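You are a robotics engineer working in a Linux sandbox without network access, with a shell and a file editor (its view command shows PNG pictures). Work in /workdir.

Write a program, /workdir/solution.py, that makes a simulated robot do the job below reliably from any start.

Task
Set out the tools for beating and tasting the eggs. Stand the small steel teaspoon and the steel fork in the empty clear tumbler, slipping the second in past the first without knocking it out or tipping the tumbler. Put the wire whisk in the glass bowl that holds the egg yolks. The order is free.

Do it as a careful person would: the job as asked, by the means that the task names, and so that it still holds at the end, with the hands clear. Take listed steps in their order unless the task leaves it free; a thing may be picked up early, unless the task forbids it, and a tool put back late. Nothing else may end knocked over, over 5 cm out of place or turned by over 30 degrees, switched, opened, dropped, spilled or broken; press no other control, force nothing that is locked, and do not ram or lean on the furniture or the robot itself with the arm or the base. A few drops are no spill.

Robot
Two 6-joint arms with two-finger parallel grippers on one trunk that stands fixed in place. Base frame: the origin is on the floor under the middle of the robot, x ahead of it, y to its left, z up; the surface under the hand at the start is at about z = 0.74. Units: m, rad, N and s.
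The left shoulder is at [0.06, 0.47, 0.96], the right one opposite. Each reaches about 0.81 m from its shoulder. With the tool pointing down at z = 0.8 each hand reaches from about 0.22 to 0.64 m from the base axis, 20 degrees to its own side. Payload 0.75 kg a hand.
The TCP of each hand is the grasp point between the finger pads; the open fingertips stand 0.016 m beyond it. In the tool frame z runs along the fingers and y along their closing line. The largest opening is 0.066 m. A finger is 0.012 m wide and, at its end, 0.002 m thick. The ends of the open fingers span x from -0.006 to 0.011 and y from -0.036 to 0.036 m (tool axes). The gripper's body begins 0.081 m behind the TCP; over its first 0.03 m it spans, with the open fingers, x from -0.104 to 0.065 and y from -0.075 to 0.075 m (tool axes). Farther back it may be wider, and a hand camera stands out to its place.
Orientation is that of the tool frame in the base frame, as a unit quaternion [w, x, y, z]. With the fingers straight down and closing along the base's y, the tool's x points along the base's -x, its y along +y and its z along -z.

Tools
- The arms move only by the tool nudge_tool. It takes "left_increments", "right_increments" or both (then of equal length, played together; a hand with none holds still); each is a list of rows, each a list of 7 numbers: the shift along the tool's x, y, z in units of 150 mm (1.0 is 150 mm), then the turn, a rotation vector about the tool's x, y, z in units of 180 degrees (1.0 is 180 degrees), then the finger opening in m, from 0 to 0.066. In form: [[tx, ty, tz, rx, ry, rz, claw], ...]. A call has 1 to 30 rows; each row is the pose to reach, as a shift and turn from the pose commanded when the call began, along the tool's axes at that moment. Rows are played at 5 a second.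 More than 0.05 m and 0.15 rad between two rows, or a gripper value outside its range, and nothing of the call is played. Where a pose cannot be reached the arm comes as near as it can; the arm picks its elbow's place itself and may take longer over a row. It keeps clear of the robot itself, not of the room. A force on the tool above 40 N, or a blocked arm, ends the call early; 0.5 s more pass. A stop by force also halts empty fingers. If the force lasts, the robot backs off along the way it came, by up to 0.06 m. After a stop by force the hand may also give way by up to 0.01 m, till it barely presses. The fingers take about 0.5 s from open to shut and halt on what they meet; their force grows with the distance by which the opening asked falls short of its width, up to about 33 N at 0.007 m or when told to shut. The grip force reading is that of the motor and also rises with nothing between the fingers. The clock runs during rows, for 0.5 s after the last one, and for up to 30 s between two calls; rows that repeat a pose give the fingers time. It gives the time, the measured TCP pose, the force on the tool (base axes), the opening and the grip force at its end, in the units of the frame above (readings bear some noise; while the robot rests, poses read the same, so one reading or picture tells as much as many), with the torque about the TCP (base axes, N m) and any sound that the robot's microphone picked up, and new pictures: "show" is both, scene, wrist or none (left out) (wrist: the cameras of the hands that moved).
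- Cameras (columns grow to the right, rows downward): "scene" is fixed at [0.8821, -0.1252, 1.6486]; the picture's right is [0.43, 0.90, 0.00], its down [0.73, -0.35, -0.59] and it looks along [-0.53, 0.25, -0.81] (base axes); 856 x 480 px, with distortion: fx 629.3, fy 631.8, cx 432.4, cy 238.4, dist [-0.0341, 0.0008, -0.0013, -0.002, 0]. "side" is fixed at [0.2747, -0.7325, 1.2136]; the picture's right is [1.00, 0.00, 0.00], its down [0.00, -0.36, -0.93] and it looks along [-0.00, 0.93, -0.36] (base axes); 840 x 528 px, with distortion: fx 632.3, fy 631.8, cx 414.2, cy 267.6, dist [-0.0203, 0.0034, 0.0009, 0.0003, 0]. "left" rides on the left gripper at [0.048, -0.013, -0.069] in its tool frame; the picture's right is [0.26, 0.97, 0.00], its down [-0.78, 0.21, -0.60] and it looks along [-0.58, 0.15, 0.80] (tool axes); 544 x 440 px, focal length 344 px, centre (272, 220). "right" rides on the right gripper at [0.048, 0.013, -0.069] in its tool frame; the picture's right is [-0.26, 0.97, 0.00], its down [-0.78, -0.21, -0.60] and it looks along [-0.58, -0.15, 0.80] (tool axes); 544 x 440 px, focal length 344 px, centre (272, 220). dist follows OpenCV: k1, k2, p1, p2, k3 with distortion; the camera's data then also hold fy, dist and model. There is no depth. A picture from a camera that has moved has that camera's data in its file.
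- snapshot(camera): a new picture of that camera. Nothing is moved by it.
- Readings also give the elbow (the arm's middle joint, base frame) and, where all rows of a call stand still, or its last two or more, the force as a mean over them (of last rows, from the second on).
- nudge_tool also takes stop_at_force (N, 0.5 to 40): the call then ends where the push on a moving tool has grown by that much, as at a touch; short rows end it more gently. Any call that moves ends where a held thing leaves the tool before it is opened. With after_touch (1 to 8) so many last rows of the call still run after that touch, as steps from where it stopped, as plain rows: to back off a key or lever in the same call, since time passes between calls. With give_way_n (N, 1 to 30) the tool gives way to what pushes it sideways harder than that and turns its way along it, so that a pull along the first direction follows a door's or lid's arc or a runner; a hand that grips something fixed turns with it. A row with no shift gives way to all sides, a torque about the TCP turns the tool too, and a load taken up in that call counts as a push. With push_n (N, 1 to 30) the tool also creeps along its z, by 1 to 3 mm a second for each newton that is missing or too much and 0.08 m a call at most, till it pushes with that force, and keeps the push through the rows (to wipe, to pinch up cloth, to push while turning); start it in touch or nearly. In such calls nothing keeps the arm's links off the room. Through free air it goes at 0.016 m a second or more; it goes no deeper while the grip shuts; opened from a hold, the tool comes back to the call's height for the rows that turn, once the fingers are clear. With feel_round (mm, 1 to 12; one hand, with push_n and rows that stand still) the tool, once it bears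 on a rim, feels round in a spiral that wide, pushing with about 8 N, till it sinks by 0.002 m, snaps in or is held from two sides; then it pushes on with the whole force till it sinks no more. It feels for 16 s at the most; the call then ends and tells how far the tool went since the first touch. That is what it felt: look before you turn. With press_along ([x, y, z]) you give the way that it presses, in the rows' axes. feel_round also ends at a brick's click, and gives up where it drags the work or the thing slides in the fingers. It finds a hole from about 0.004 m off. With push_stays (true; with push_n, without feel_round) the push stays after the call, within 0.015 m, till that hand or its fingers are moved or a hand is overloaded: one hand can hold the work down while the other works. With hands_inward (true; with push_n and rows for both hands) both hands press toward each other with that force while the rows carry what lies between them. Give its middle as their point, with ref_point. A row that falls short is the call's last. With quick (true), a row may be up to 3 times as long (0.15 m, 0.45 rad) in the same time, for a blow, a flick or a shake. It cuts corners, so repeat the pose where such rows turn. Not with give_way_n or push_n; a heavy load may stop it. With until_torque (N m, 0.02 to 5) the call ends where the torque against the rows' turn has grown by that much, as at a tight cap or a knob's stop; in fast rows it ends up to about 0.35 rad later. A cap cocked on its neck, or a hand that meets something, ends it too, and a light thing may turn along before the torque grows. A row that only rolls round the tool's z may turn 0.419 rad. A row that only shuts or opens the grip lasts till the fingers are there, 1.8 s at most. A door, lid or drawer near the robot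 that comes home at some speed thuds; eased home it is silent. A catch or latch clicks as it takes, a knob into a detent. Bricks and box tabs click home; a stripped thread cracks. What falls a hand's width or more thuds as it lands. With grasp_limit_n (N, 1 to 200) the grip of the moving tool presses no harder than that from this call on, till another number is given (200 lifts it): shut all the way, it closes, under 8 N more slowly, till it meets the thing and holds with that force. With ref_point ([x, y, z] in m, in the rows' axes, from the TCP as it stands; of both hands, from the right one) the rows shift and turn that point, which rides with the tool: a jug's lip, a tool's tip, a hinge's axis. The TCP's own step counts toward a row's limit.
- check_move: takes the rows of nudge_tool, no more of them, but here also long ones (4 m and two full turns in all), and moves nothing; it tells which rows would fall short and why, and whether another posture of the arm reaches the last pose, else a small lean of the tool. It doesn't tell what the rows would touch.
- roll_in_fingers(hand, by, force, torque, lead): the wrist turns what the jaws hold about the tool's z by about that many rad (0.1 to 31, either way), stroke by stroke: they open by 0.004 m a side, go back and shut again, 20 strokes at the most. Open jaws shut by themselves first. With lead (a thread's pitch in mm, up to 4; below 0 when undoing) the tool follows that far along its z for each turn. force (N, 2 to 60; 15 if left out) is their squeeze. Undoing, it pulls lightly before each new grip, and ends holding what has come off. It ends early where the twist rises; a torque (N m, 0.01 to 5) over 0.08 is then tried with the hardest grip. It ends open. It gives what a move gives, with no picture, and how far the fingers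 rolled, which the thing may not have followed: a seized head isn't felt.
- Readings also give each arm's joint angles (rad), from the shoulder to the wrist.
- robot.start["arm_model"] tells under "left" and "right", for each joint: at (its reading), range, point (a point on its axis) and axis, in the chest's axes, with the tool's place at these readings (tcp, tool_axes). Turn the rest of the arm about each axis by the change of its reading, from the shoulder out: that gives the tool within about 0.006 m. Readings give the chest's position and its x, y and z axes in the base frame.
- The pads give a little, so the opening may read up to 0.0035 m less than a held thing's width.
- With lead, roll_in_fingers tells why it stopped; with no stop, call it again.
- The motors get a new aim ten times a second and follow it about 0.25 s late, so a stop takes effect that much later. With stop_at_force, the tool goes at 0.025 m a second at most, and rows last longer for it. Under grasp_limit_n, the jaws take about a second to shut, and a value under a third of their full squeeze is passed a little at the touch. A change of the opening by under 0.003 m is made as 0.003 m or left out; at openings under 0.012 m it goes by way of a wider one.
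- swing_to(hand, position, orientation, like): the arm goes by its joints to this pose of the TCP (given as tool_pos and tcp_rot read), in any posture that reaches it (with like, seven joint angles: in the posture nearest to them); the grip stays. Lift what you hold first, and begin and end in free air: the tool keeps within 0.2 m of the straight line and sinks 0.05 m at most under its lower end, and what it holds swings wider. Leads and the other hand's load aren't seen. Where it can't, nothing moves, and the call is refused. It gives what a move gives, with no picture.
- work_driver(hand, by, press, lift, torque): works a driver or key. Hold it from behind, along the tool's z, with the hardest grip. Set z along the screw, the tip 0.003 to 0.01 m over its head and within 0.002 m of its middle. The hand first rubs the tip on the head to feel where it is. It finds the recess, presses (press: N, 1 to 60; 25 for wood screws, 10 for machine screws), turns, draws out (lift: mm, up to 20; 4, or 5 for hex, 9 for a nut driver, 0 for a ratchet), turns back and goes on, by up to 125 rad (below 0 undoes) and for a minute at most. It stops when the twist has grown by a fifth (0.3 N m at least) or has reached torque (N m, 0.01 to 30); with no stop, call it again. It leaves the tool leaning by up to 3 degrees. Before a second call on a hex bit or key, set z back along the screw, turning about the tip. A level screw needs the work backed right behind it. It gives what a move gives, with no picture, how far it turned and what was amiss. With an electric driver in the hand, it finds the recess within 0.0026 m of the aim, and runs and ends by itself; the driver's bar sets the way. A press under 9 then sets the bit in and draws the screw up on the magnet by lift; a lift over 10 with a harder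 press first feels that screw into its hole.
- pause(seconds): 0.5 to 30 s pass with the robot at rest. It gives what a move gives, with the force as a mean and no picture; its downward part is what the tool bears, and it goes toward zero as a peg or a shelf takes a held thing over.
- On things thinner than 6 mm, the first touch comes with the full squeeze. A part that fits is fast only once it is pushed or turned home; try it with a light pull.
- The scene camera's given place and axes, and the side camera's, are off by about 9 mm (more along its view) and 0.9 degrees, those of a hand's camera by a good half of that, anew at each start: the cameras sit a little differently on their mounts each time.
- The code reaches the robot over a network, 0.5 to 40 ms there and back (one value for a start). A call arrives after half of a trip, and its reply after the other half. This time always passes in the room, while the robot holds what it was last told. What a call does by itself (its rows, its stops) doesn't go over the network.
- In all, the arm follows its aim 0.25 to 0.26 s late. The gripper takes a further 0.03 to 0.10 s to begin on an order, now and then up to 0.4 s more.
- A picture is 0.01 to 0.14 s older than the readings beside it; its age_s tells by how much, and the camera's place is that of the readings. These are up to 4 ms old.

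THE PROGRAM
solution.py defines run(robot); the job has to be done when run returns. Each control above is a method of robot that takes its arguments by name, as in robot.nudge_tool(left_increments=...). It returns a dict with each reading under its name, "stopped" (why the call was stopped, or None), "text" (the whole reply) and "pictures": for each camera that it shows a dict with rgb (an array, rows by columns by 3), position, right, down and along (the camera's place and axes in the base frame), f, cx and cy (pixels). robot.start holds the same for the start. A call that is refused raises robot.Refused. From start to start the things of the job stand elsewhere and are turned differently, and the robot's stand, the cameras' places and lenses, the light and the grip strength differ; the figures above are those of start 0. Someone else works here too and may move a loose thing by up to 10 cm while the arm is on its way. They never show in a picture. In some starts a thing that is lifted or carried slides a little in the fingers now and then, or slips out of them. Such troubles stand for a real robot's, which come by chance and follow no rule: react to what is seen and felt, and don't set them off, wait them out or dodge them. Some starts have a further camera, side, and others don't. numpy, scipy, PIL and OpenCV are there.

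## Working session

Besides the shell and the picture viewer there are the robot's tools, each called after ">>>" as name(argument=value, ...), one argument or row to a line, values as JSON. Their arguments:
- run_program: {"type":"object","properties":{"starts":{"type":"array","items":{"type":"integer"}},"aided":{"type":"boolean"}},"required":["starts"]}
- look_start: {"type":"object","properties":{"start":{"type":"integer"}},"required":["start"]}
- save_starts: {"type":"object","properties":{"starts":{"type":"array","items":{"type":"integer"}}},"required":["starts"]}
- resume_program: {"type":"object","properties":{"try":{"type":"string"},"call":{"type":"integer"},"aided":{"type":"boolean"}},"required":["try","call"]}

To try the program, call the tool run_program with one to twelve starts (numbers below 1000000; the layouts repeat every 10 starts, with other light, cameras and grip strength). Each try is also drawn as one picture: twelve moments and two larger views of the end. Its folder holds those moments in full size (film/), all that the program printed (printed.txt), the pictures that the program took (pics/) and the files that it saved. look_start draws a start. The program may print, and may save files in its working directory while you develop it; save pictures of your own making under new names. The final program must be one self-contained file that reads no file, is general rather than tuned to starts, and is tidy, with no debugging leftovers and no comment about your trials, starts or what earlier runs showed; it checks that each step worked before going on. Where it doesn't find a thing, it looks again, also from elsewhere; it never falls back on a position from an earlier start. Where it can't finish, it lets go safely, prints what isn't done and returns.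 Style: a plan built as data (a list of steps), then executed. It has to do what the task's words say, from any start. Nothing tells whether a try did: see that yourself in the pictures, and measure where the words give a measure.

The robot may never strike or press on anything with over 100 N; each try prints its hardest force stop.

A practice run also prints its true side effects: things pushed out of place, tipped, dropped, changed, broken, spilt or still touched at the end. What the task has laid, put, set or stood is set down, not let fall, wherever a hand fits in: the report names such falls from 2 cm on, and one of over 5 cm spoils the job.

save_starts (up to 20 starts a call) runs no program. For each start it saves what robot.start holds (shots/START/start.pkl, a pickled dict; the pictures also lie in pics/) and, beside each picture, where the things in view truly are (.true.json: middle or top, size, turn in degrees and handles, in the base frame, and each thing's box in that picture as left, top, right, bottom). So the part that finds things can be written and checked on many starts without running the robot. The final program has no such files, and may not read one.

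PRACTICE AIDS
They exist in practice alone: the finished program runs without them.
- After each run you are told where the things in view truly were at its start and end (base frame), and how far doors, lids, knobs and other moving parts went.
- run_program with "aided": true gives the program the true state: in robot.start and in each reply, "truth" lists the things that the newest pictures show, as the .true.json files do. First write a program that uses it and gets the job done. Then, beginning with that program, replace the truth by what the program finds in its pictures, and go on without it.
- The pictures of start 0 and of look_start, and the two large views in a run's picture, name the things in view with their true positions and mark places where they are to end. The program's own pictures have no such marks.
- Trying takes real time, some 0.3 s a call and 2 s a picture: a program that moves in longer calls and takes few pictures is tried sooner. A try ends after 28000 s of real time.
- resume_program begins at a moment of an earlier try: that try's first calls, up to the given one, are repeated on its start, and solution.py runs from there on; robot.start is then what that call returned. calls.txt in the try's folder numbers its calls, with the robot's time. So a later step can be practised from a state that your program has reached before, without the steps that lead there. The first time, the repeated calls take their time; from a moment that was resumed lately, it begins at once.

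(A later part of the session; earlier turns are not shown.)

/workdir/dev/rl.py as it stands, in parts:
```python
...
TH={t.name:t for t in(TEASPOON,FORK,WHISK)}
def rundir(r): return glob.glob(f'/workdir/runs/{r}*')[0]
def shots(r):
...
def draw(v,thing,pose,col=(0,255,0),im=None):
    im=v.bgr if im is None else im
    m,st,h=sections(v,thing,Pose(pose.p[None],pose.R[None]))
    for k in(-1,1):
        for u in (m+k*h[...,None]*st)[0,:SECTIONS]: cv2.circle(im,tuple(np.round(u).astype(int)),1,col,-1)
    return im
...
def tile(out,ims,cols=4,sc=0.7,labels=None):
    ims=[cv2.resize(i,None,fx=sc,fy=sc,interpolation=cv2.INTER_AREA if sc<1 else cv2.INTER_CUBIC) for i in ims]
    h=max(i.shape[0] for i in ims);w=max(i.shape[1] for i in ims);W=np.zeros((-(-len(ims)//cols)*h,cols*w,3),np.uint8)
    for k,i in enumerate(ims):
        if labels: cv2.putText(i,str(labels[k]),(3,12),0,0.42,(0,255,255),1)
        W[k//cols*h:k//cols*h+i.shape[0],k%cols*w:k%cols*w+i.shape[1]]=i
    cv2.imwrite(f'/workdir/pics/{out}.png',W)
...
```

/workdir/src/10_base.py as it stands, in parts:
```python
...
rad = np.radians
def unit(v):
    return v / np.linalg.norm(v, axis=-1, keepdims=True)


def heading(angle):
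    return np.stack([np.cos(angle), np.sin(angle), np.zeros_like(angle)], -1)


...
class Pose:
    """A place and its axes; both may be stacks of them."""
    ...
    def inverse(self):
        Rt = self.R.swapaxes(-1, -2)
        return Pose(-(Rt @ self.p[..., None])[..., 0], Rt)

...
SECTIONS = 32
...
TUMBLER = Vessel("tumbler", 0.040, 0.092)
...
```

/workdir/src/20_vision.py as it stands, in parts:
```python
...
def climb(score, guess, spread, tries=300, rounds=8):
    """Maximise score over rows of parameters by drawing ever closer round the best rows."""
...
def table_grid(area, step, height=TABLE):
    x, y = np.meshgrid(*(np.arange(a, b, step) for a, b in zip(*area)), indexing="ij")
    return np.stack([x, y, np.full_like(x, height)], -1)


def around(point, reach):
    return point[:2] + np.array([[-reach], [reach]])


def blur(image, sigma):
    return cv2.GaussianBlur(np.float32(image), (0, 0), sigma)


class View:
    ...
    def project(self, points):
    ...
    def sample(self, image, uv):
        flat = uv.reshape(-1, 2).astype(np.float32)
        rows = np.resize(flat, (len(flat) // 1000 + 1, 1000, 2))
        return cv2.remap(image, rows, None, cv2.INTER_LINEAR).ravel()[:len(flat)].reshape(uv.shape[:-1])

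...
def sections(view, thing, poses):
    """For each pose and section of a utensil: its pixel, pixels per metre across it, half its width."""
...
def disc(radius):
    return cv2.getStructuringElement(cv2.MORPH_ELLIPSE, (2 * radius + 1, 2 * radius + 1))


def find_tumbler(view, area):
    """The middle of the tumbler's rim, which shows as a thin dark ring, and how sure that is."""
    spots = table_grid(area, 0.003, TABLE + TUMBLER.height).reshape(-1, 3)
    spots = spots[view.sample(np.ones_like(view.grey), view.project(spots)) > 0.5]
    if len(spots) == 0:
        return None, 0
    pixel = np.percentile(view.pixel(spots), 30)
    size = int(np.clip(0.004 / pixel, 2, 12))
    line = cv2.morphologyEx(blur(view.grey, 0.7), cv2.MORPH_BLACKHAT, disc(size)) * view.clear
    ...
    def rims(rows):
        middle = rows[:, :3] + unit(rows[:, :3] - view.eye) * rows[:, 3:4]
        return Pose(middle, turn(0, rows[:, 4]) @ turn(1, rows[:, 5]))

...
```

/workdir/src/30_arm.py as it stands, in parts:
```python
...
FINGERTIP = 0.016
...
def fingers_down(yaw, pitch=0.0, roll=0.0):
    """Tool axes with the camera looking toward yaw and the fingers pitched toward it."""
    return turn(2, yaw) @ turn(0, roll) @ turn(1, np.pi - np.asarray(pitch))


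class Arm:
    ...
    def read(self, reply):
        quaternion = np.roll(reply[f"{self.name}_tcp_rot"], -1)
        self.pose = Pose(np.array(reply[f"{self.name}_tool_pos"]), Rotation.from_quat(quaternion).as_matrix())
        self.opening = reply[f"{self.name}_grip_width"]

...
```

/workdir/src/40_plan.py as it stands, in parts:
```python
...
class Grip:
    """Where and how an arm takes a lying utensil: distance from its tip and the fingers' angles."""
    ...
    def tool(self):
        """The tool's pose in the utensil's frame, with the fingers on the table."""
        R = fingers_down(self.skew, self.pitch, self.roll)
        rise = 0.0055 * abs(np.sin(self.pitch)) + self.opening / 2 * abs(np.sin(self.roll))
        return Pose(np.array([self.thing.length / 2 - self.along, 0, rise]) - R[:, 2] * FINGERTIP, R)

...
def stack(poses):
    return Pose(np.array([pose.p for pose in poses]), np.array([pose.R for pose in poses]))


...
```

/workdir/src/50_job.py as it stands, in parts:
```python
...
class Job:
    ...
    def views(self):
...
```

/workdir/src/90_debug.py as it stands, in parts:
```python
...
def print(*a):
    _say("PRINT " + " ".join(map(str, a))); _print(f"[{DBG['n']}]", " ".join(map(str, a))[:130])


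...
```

View /workdir/pics/m1.png

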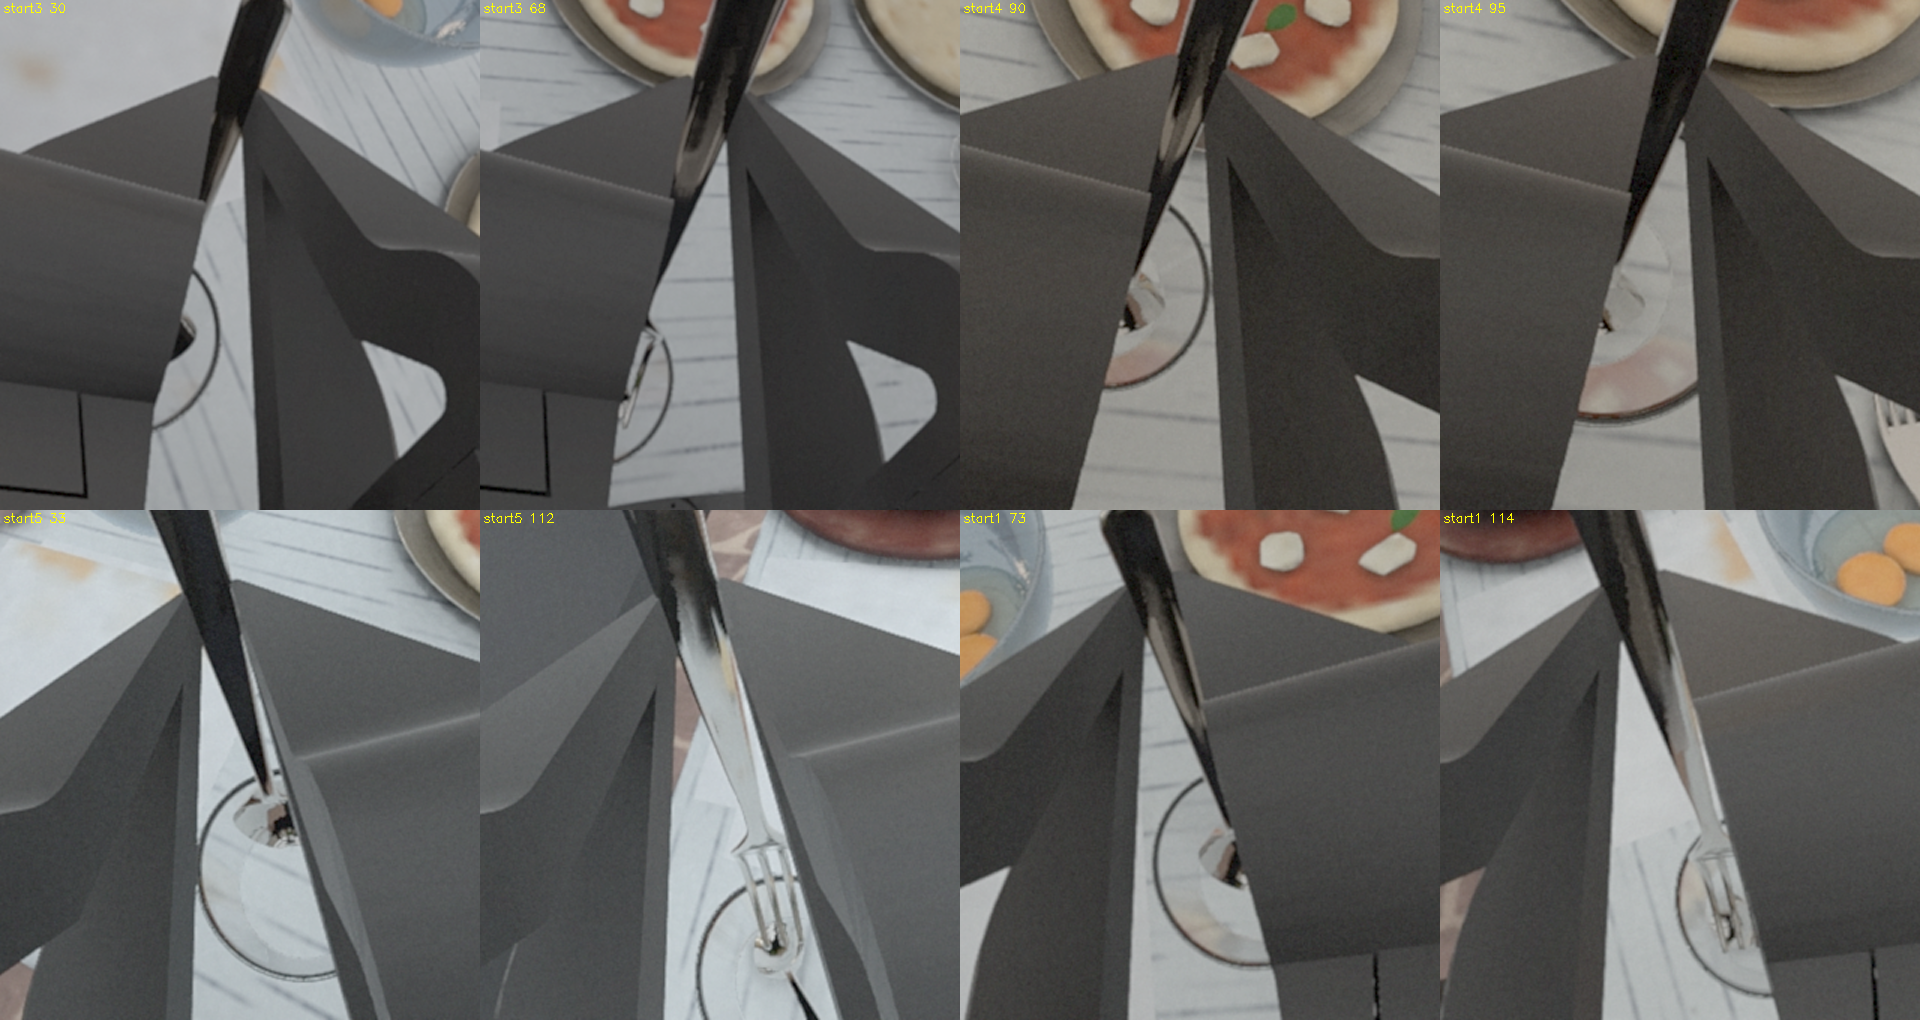

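```bash
cd /workdir; cat >> src/20_vision.py <<'E'


def past_the_fingers(views):
    """What shut fingers leave free of these pictures from one hand: all but the large dark parts."""
    grey = blur(np.max([view.grey for view in views], 0), 1.5)
    limit = (np.median(grey[views[0].clear == 0]) + np.percentile(grey, 92)) / 2
    dark = cv2.morphologyEx(np.uint8(grey < limit), cv2.MORPH_OPEN, disc(24))
    return 1 - np.float32(cv2.dilate(dark, disc(4)))


def held_match(views, thing):
    """A measure of how well poses in the tool's frame fit a held utensil.

    Only the edges of what is held stay put between two pictures from different places.
    """
    first, last = (np.array(np.gradient(blur(view.grey, 1))) for view in views)
    edges = np.float32(np.clip(np.sqrt(np.maximum((first * last).sum(0), 0)) / 0.025 - 0.2, 0, 1))
    free, view = past_the_fingers(views), views[-1]

    def match(poses):
        middle, step, half = sections(view, thing, view.tool @ poses)
        pixel = 1 / np.linalg.norm(step, axis=-1)
        offsets = np.array([[side * (half + out * pixel) for side in (-1, 1)] for out in (0, 5, 9)])
        uv = middle + offsets[..., None] * step
        on, near, far = view.sample(edges * free, uv)
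        cue = np.concatenate([on[..., :SECTIONS], -on[..., SECTIONS:]], -1) - 0.5 * (near + far)
        return cue.sum((0, 2)) / SECTIONS

    match.edges, match.free = edges, free
    return match
E
cat > dev/h1.py <<'E'
exec(open('/workdir/dev/rl.py').read())
def fit(views,g):
    m=held_match(views,g.thing)
    def poses(r):
        R=fingers_down(r[:,2],g.pitch+r[:,1])
        tip=np.stack([g.thing.length/2-g.along-r[:,0],r[:,3],0.0055*abs(np.sin(g.pitch))+r[:,4]],-1)
        return Pose(tip-R[:,:,2]*FINGERTIP,R).inverse()
    def score(r): return m(poses(r))-((r*[8,0.3,5,80,40])**2).sum(1)
    seeds=np.array([[a,p,0,0,0] for a in np.arange(-0.015,0.0151,0.005) for p in rad(np.arange(-6,26,3))])
    row,sc=climb(score,seeds,[0.003,0.03,0.015,0.001,0.001],600,8)
    P=poses(row[None]);return row,sc,Pose(P.p[0],P.R[0]),m
if __name__=='__main__':
  ims=[];lab=[]
  for r in sys.argv[2:]:
    S=[s for s in shots(r) if s['load'] and s['cam']==s['load'][0] and s['stack'][-1]=='deliver']
    for k in range(0,len(S),4):
        a,b=S[k],S[k+1]
        if a['load'][1] not in sys.argv[1]: continue
        g=Grip(None,TH[a['load'][1]],*a['load'][2:]);V=[view(b),view(a)];t0=time.time()
        row,sc,P,m=fit(V,g);v=V[-1]
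        t=a['truth'][g.thing.name];e=v.tool@g.tool().inverse()
        print(r,a['n'],g.thing.name,f"sc {sc:.2f} along {row[0]*1000:.0f} pitch {np.degrees(row[1]):.1f} skew {np.degrees(row[2]):.1f} y {row[3]*1000:.1f} z {row[4]*1000:.1f} | true dtilt {t['tilt']+np.degrees(np.arcsin(e.R[2,0])):.0f} {time.time()-t0:.1f}s")
        im=np.uint8(255*(v.bgr/255.)**0.6);im[...,2]=np.maximum(im[...,2],np.uint8(m.edges*m.free*255));im[m.free==0]//=2
        draw(v,g.thing,v.tool@P,im=im);ims.append(im[:,170:400].copy());lab.append(f'{r[4:]} {a["n"]}')
  tile('m1',ims,cols=6,sc=1.3,labels=lab)
E
python3 dev/h1.py teaspoon,fork 012_start0 013_start1 013_start2 013_start3 013_start4 013_start5
```

```text
012_start0 28 teaspoon sc 0.89 along 1 pitch 4.5 skew 1.0 y 0.3 z -0.7 | true dtilt 4 0.2s
012_start0 68 fork sc 0.87 along 15 pitch 5.3 skew 0.7 y 1.3 z 0.4 | true dtilt 1 0.2s
013_start1 73 teaspoon sc 0.44 along -12 pitch -3.9 skew -1.5 y 0.9 z 0.5 | true dtilt -2 0.2s
013_start1 114 fork sc 0.76 along 9 pitch 25.4 skew 2.3 y 2.6 z -2.1 | true dtilt 1 0.2s
013_start2 87 teaspoon sc 0.83 along 5 pitch 1.2 skew 0.0 y 1.1 z 1.8 | true dtilt 3 0.2s
013_start2 172 fork sc 0.87 along 2 pitch 3.4 skew 0.3 y 0.5 z 0.6 | true dtilt -1 0.1s
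013_start3 30 teaspoon sc 0.51 along -1 pitch -1.4 skew -0.9 y 0.6 z 2.5 | true dtilt -3 0.2s
013_start3 68 fork sc 0.45 along -12 pitch -4.6 skew 1.4 y 1.7 z 0.7 | true dtilt -1 0.2s
013_start4 90 teaspoon sc 0.54 along -9 pitch -6.2 skew -0.6 y 0.8 z -0.1 | true dtilt -3 0.2s
013_start4 128 fork sc 0.94 along -1 pitch -0.9 skew -0.5 y -0.1 z 0.1 | true dtilt -2 0.2s
013_start5 33 teaspoon sc 1.03 along -6 pitch 4.0 skew 0.5 y 0.7 z 3.5 | true dtilt 9 0.2s
013_start5 112 fork sc 0.88 along 2 pitch 14.3 skew 0.3 y -0.2 z 0.0 | true dtilt 9 0.2s
```

View /workdir/pics/m1.png

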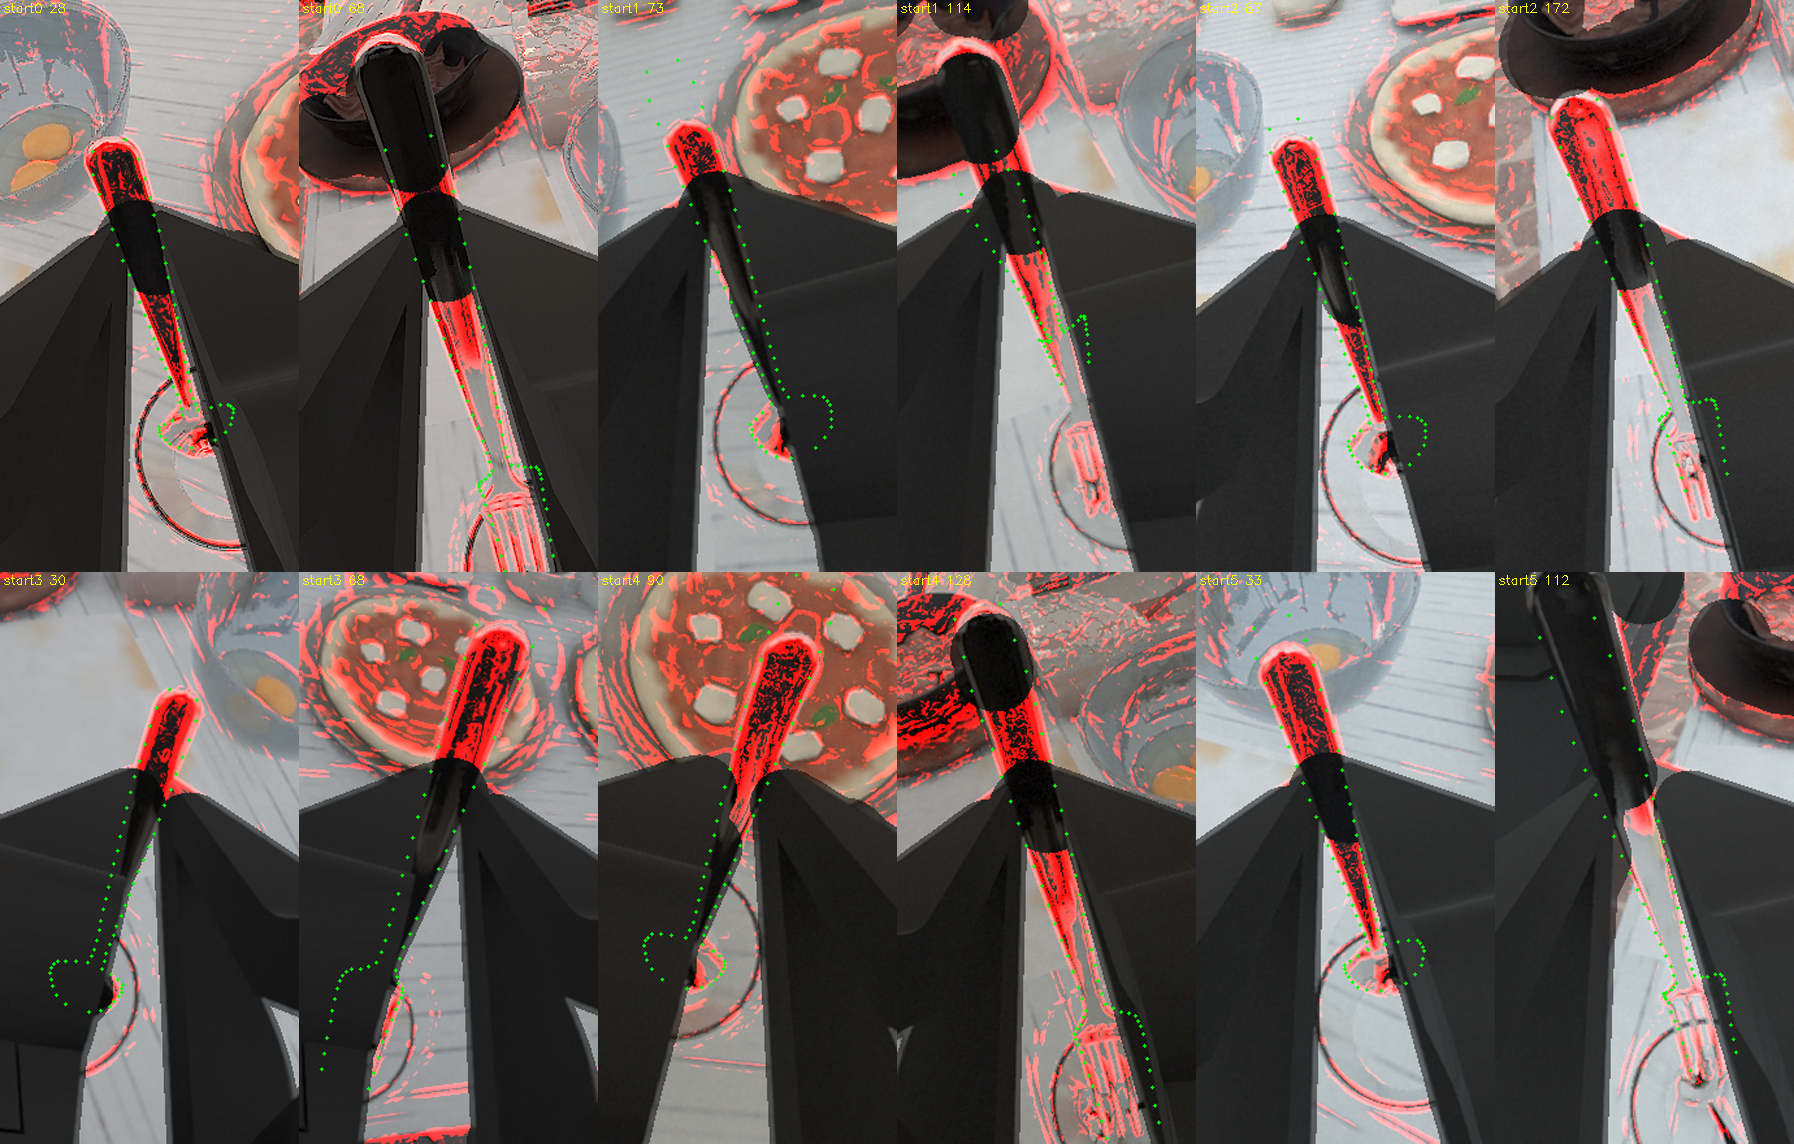

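```bash
cd /workdir; python3 - <<'E'
s=open('src/20_vision.py').read()
s=s[:s.index('def past_the_fingers')]+'''def past_the_fingers(views):
    """What shut fingers leave free of these pictures from one hand: all but the large dark parts."""
    grey = blur(np.max([view.grey for view in views], 0), 1.5)
    fingers = np.uint8(views[0].clear == 0)
    limit = (np.median(grey[fingers > 0]) + np.percentile(grey, 92)) / 2
    dark = np.uint8(grey < limit)
    dark[:fingers.any(1).argmax() - 10] = 0
    return 1 - np.float32(cv2.dilate(cv2.morphologyEx(dark, cv2.MORPH_OPEN, disc(24)), disc(4)))


def held_match(views, thing):
    """A measure of how well poses in the tool's frame fit a held utensil.

    Only what is held stays put between two pictures from different places.
    """
    light = [blur(np.exp(view.grey - np.percentile(view.grey, 92)), 1) for view in views]
    first, last = (np.array(np.gradient(image)) for image in light)
    agree = (first * last).sum(0) - 0.5 * ((first - last) ** 2).sum(0)
    edges = np.clip(np.sqrt(np.maximum(agree, 0)) / 0.012 - 0.3, 0, 1)
    changed = np.clip(abs(light[0] - light[1]) / 0.06 - 0.5, 0, 1)
    dark = np.maximum(*light) < 0.25
    weight = np.float32(np.maximum(edges, 0.3 * dark) - 0.12 - 0.3 * changed) * past_the_fingers(views)
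    view = views[-1]

    def match(poses):
        middle, step, half = (part[:, :SECTIONS] for part in sections(view, thing, view.tool @ poses))
        out = step * half[..., None] + 2 * unit(step)
        values = []
        for outline in np.concatenate([middle + out, (middle - out)[:, ::-1]], 1):
            covered = cv2.fillPoly(np.zeros(weight.shape, np.uint8), [np.int32(np.round(outline))], 1)
            values.append(cv2.mean(weight, covered)[0] * cv2.countNonZero(covered))
        return np.array(values) / 2000

    match.edges, match.free = weight, past_the_fingers(views)
    return match
'''
open('src/20_vision.py','w').write(s)
s=open('dev/h1.py').read()
s=s.replace("im[...,2]=np.maximum(im[...,2],np.uint8(m.edges*m.free*255))","im[...,2]=np.maximum(im[...,2],np.uint8(np.clip(m.edges,0,1)*255));im[...,0]=np.maximum(im[...,0],np.uint8((m.edges<-0.25)*255))").replace("600,8","300,8")
open('dev/h1.py','w').write(s)
E
python3 dev/h1.py teaspoon,fork 012_start0 013_start1 013_start2 013_start3 013_start4 013_start5
```

```text
012_start0 28 teaspoon sc 0.78 along 0 pitch 2.3 skew 0.1 y -0.1 z -1.0 | true dtilt 4 0.7s
012_start0 68 fork sc 2.75 along -3 pitch -1.9 skew -0.1 y 0.4 z -2.7 | true dtilt 1 0.7s
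013_start1 73 teaspoon sc 0.51 along -3 pitch -1.3 skew -0.6 y 0.9 z -0.0 | true dtilt -2 0.6s
013_start1 114 fork sc 2.03 along -3 pitch -0.2 skew 0.1 y -0.6 z -1.9 | true dtilt 1 0.7s
013_start2 87 teaspoon sc 0.89 along 6 pitch 1.8 skew -0.2 y 0.1 z -0.7 | true dtilt 3 0.7s
013_start2 172 fork sc 1.91 along -1 pitch -1.8 skew -0.5 y 0.0 z -1.1 | true dtilt -1 0.8s
013_start3 30 teaspoon sc 0.72 along -6 pitch -1.5 skew -0.5 y 1.3 z 0.0 | true dtilt -3 0.9s
013_start3 68 fork sc 0.98 along -2 pitch -0.8 skew 0.1 y 1.7 z 0.5 | true dtilt -1 0.9s
013_start4 90 teaspoon sc 1.09 along -3 pitch -1.3 skew -0.8 y 1.2 z -0.8 | true dtilt -3 0.6s
013_start4 128 fork sc 2.37 along -2 pitch -1.1 skew -0.4 y -0.2 z 0.0 | true dtilt -2 0.6s
013_start5 33 teaspoon sc 1.25 along -4 pitch 4.9 skew 0.3 y -0.1 z 0.8 | true dtilt 9 0.7s
013_start5 112 fork sc 2.14 along -14 pitch 11.9 skew 0.7 y -1.6 z -1.5 | true dtilt 9 0.9s
```

View /workdir/pics/m1.png

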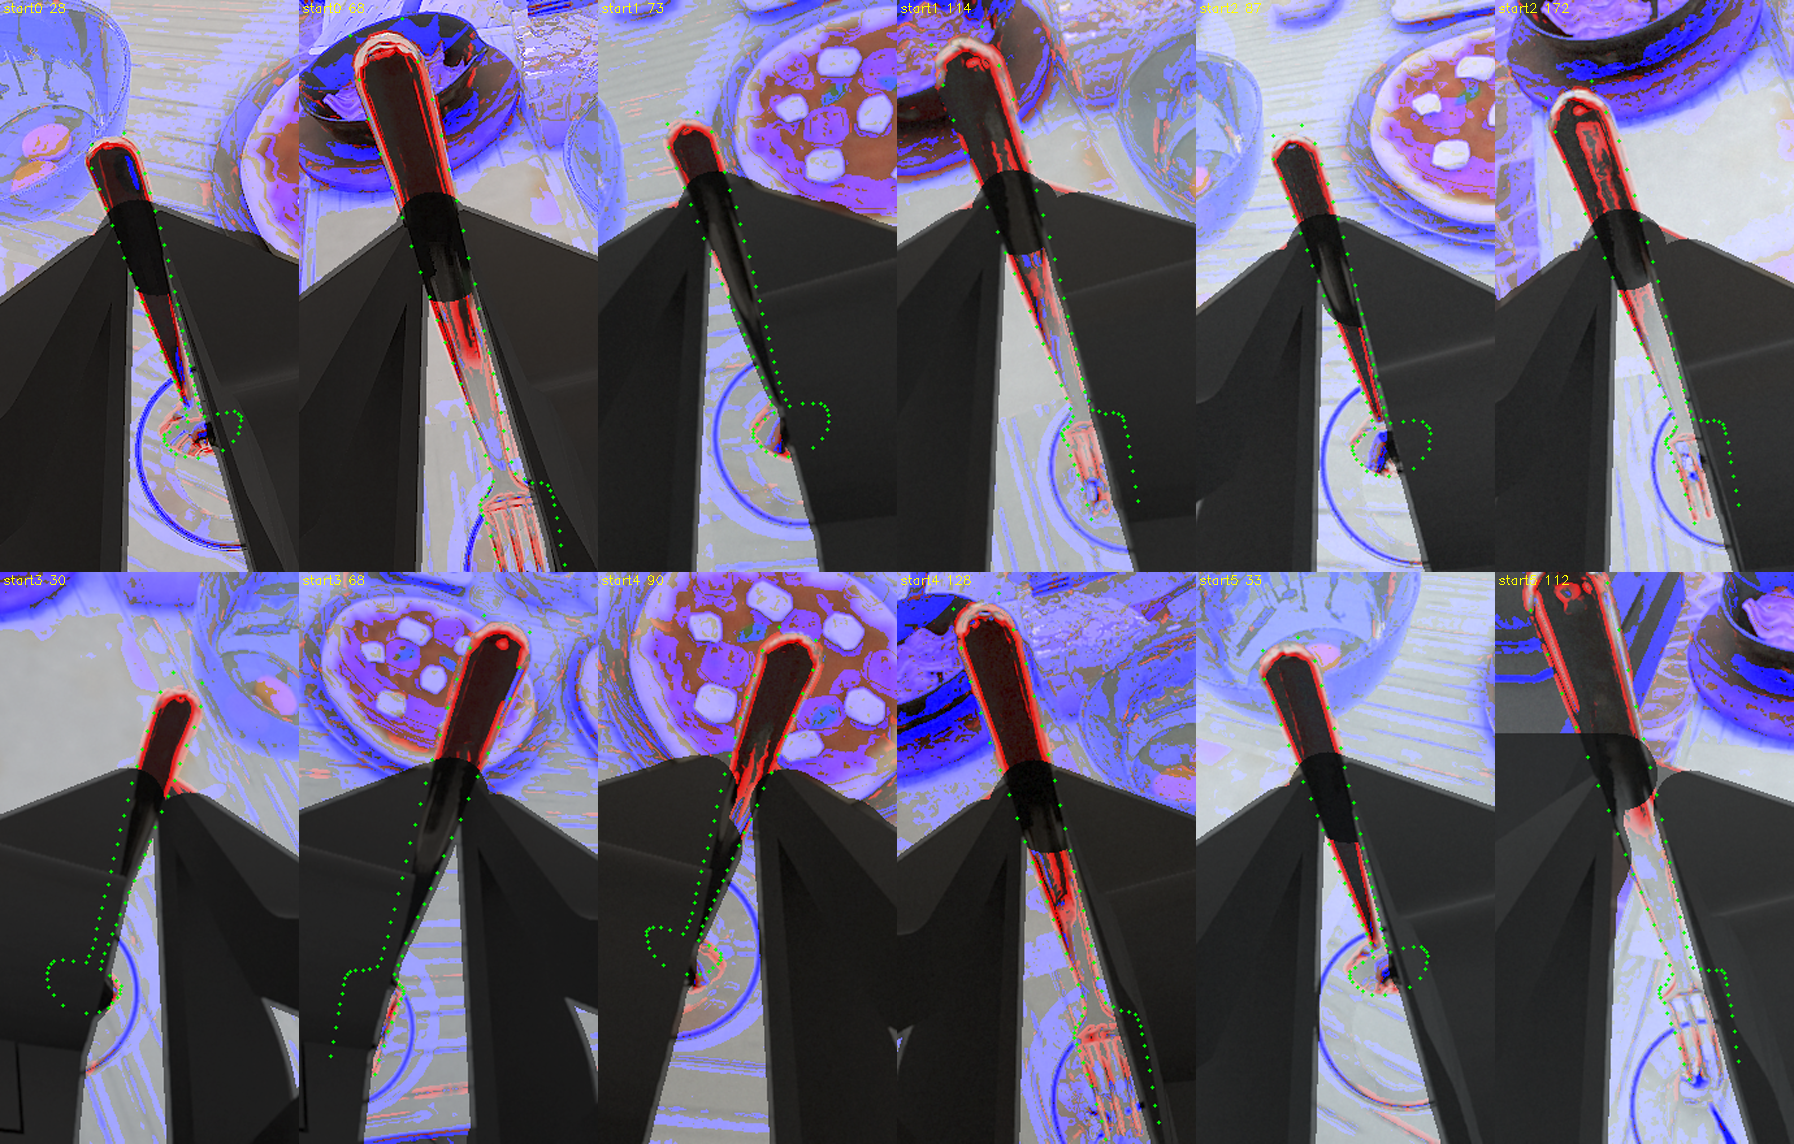

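```bash
cd /workdir; sed -i 's/np.maximum(edges, 0.3 \* dark) - 0.12/np.maximum(edges, 0.12 * dark) - 0.12/' src/20_vision.py; sed -i 's/r\*\[8,0.3,5,80,40\]/r*[15,0.5,5,80,60]/' dev/h1.py; python3 dev/h1.py teaspoon,fork 012_start0 013_start1 013_start2 013_start3 013_start4 013_start5 | cut -c5-; python3 dev/h1.py whisk 012_start0 013_start1 013_start3 013_start4 013_start5
```

```text
start0 28 teaspoon sc 0.61 along 0 pitch 2.6 skew 0.1 y 0.1 z -0.7 | true dtilt 4 0.6s
start0 68 fork sc 2.39 along -3 pitch -2.0 skew -0.1 y 0.5 z -1.9 | true dtilt 1 0.6s
start1 73 teaspoon sc 0.44 along -3 pitch -1.2 skew -0.5 y 0.9 z -0.1 | true dtilt -2 0.6s
start1 114 fork sc 1.74 along -3 pitch -0.3 skew 0.5 y -0.5 z -0.9 | true dtilt 1 0.6s
start2 87 teaspoon sc 0.75 along 6 pitch 1.5 skew -0.3 y 0.1 z -0.6 | true dtilt 3 0.6s
start2 172 fork sc 1.77 along -1 pitch -1.6 skew -0.4 y -0.0 z -1.5 | true dtilt -1 0.7s
start3 30 teaspoon sc 0.62 along -6 pitch -1.6 skew -0.6 y 1.2 z 0.2 | true dtilt -3 0.7s
start3 68 fork sc 0.73 along -2 pitch -0.9 skew 0.1 y 1.6 z 0.5 | true dtilt -1 0.7s
start4 90 teaspoon sc 0.85 along -3 pitch -1.7 skew -0.7 y 1.1 z -0.5 | true dtilt -3 0.7s
start4 128 fork sc 2.06 along -2 pitch -1.2 skew -0.4 y -0.2 z 0.1 | true dtilt -2 0.7s
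start5 33 teaspoon sc 0.99 along -4 pitch 5.0 skew 0.2 y -0.2 z 0.1 | true dtilt 9 0.7s
start5 112 fork sc 1.71 along -12 pitch 11.9 skew 0.7 y -1.5 z -1.0 | true dtilt 9 1.1s
012_start0 151 whisk sc 5.81 along -1 pitch -3.6 skew 0.8 y 2.0 z 0.8 | true dtilt 1 1.1s
013_start1 188 whisk sc 4.73 along -4 pitch -6.4 skew 1.2 y -0.9 z -2.2 | true dtilt 0 1.0s
013_start3 138 whisk sc 6.46 along -6 pitch -2.8 skew 1.0 y 0.0 z -1.4 | true dtilt -5 1.2s
013_start4 201 whisk sc 6.85 along 7 pitch -1.7 skew 0.9 y 0.2 z -1.6 | true dtilt 0 0.9s
013_start5 183 whisk sc 7.61 along -4 pitch -10.9 skew 0.6 y 0.5 z -2.0 | true dtilt 0 1.0s
```

View /workdir/pics/m1.png

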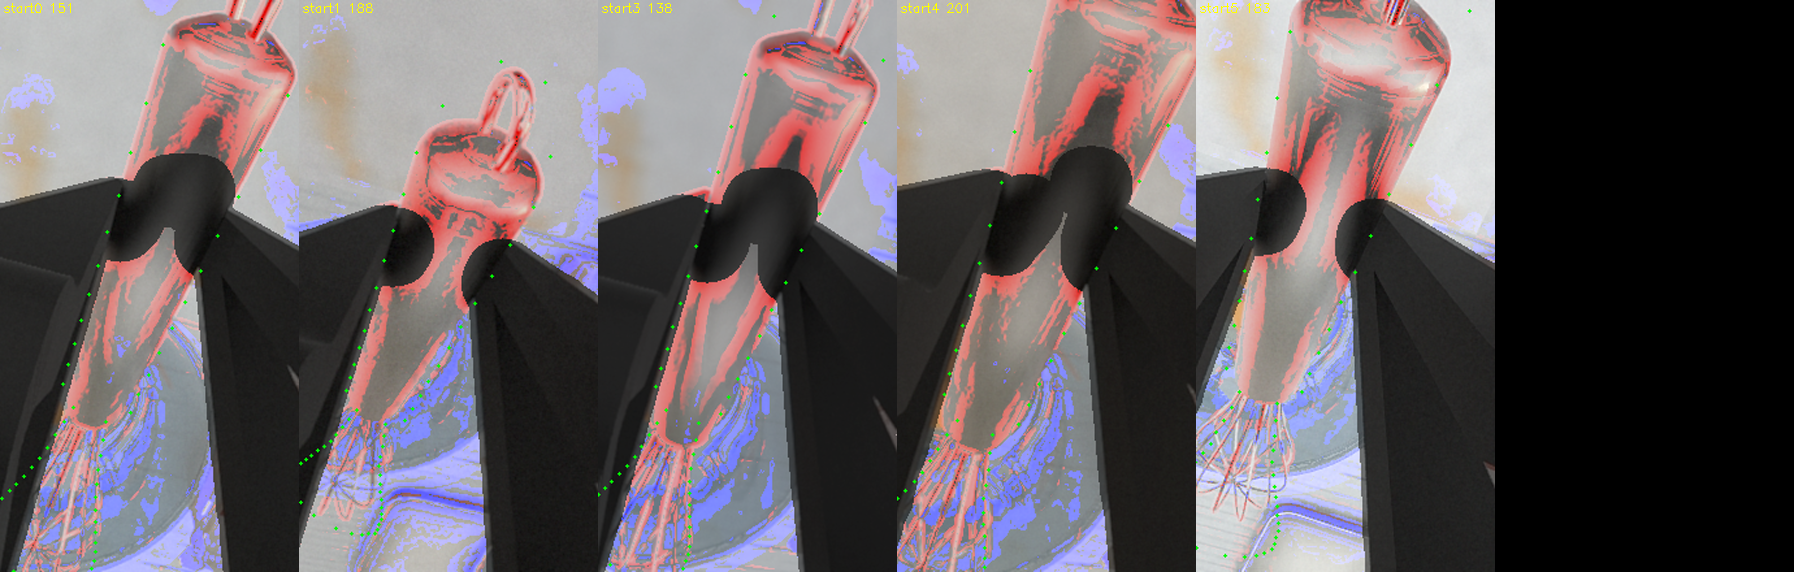

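```bash
cd /workdir; cat >> src/20_vision.py <<'E'


def rim_past_fingers(views, rim):
    """The tumbler's rim near that place, from the arcs that two pictures show beside a held utensil."""
    free = past_the_fingers(views)
    lines = [np.clip(dark_lines(view, view.pixel(rim)) / 0.3, 0, 1) for view in views]
    lines = [np.clip(line - other, 0, 1) * free for line, other in zip(lines, lines[::-1])]
    ring = heading(np.linspace(0, 2 * np.pi, 96, endpoint=False)) * (TUMBLER.radius - 0.0015)

    def along(images, rims):
        return np.concatenate([view.sample(image, view.project(rims[:, None] + ring))
                               for view, image in zip(views, images)], 1)

    def score(rims, images):
        return along(images, rims).mean(1) - 30 * (((rims - rim) * [1, 1, 2]) ** 2).sum(1)

    spots = table_grid(around(rim, 0.02), 0.0015, rim[2]).reshape(-1, 3)
    rough = score(spots, [blur(line, 3) - 0.1 * free for line in lines])
    soft = [blur(line, 1.5) - 0.1 * free for line in lines]
    found, _ = climb(lambda rims: score(rims, soft), spots[np.argsort(-rough)[:12]], [0.001, 0.001, 0.003])
    hits = (along([cv2.dilate(line, disc(2)) for line in lines], found[None]) > 0.4).sum()
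    shown = (along([free] * 2, found[None]) > 0.99).sum()
    rim_past_fingers.info = hits, shown, lines
    return found, hits / (shown + 6)
E
python3 - <<'E'
s=open('/workdir/src/20_vision.py').read()
s=s.replace('''def find_tumbler(view, area):''','''def dark_lines(view, pixel):
    """How much darker thin lines are than what lies beside them, where a pixel spans so much."""
    size = int(np.clip(0.004 / pixel, 2, 12))
    return cv2.morphologyEx(blur(view.grey, 0.7), cv2.MORPH_BLACKHAT, disc(size))


def find_tumbler(view, area):''')
open('/workdir/src/20_vision.py','w').write(s)
E
cat > dev/h2.py <<'E'
exec(open('/workdir/dev/rl.py').read())
import re
ims=[];lab=[];neg=[]
for r in sys.argv[1:]:
    T=open(rundir(r)+'/trace.txt').read()
    R=[(int(m[1]),np.array(m[2].split(),float)) for m in re.finditer(r'\[(\d+) \d+s\] +sight -> \[([^\]]*)\]',T)]
    S=[s for s in shots(r) if s['load'] and s['cam']==s['load'][0] and s['stack'][-1]=='deliver' and s['load'][1]!='whisk']
    for k in range(0,len(S),4):
        rim=[x for n,x in R if n<S[k]['n']][-1];out=f"{r[4:]} {S[k]['n']} {S[k]['load'][1][:4]} "
        V=[view(s) for s in S[k:k+4]]
        for j in range(3):
            f,sh=rim_past_fingers(V[j:j+2],rim);h,n,L=rim_past_fingers.info;out+=f"| {((f-rim)*1000).round()} {h}/{n} {sh:.2f}"
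            if j==0:
                for v in V[:2]:
                    ring(v,f,0.0385)
                ims+=[V[0].bgr[180:,170:400].copy(),V[1].bgr[180:,170:400].copy()];lab+=[f'{r[4:]} {S[k]["n"]}','']
                for a in np.arange(0,6.28,0.785):
                    f2,sh=rim_past_fingers(V[:2],rim+heading(a)*0.055);neg.append((round(sh,2),rim_past_fingers.info[:2]))
        print(out)
print(sorted(neg)[::-1][:6])
tile('m1',ims,cols=8,sc=1,labels=lab)
E
python3 dev/h2.py 012_start0 013_start1 013_start2 013_start3 013_start4 013_start5 | sed 's/np.int64//g; s/np.float64//g; s/\. / /g; s/ \+/ /g'
```

```text
Traceback (most recent call last):
  File "/workdir/dev/h2.py", line 5, in <module>
    T=open(rundir(r)+'/trace.txt').read()
      ~~~~^^^^^^^^^^^^^^^^^^^^^^^^
FileNotFoundError: [Errno 2] No such file or directory: '/workdir/runs/012_start0/trace.txt'
```

View /workdir/pics/m1.png

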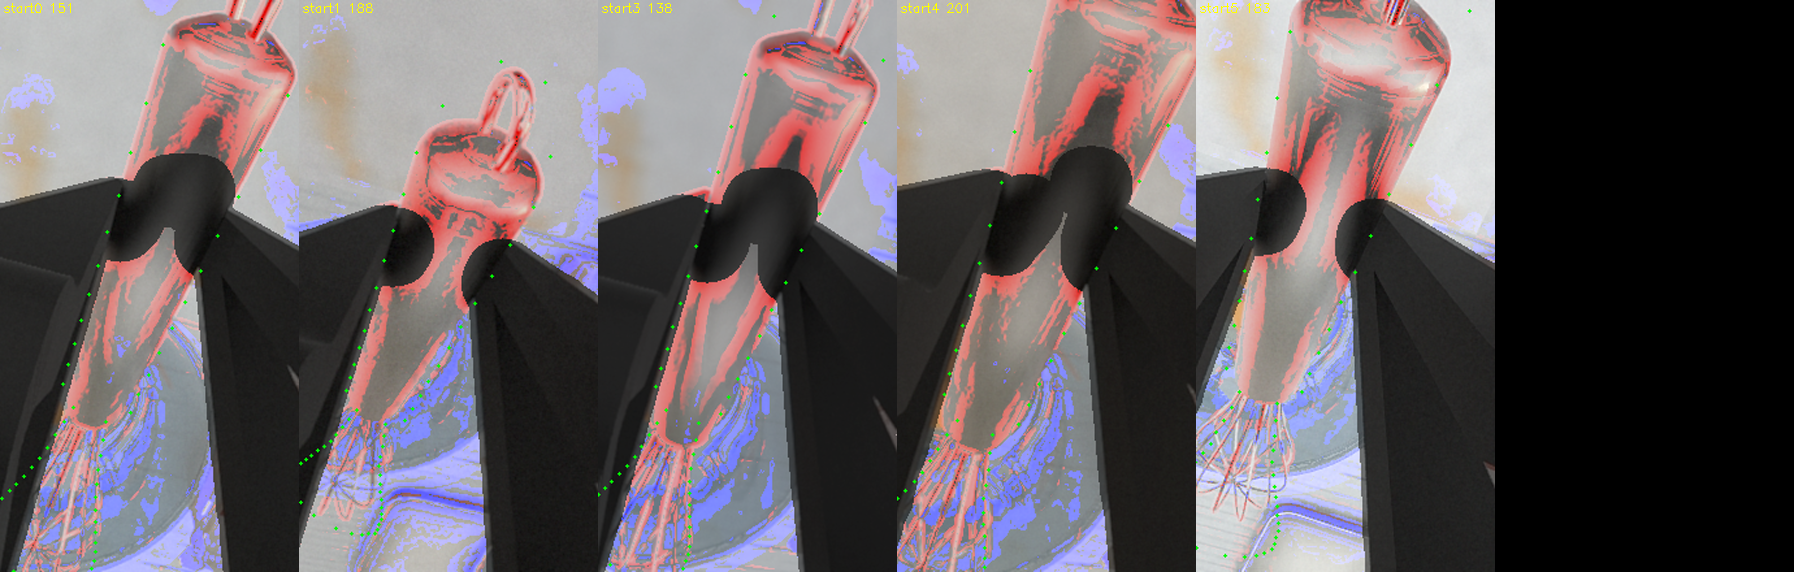

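```bash
cd /workdir; python3 dev/h2.py 013_start1 013_start2 013_start3 013_start4 013_start5 | sed 's/np.int64//g; s/np.float64//g; s/\. / /g; s/ \+/ /g'
```

```text
start1 73 teas | [ 1 4 -4.] 74/68 1.00| [ 1 3 -2.] 50/42 1.04| [ 0 1 -2.] 30/28 0.88
start1 114 fork | [-1 -2 -3.] 79/84 0.88| [-1 -0 -8.] 84/87 0.90| [ 2 0 -3.] 67/70 0.88
start2 87 teas | [ 1 1 -2.] 61/65 0.86| [-0 -2 2.] 24/33 0.62| [-1 -1 -1.] 21/20 0.81
start2 172 fork | [ 2 1 -0.] 77/83 0.87| [1 2 0.] 77/81 0.89| [-0 3 -2.] 60/61 0.90
start3 30 teas | [-3 2 3.] 57/63 0.83| [-2 2 2.] 49/46 0.94| [2 0 0.] 20/19 0.80
start3 68 fork | [-2 -1 0.] 63/64 0.90| [-2 -2 2.] 73/70 0.96| [-1 -5 -2.] 56/48 1.04
start4 90 teas | [-0 -4 -3.] 59/51 1.04| [ 0 -1 0.] 31/30 0.86| [3 0 6.] 30/26 0.94
start4 128 fork | [-3 -1 -4.] 53/64 0.76| [-2 -0 -5.] 58/57 0.92| [-1 -0 -5.] 38/38 0.86
start5 33 teas | [-1 6 -2.] 51/67 0.70| [1 3 1.] 40/42 0.83| [ 3 -0 -5.] 25/30 0.69
start5 112 fork | [-11 3 -4.] 50/65 0.70| [-8 2 -7.] 56/55 0.92| [-6 -0 -5.] 39/40 0.85
[((0.82), ((23), (22))), ((0.7), ((16), (17))), ((0.68), ((17), (19))), ((0.66), ((25), (32))), ((0.64), ((39), (55))), ((0.63), ((17), (21)))]
```

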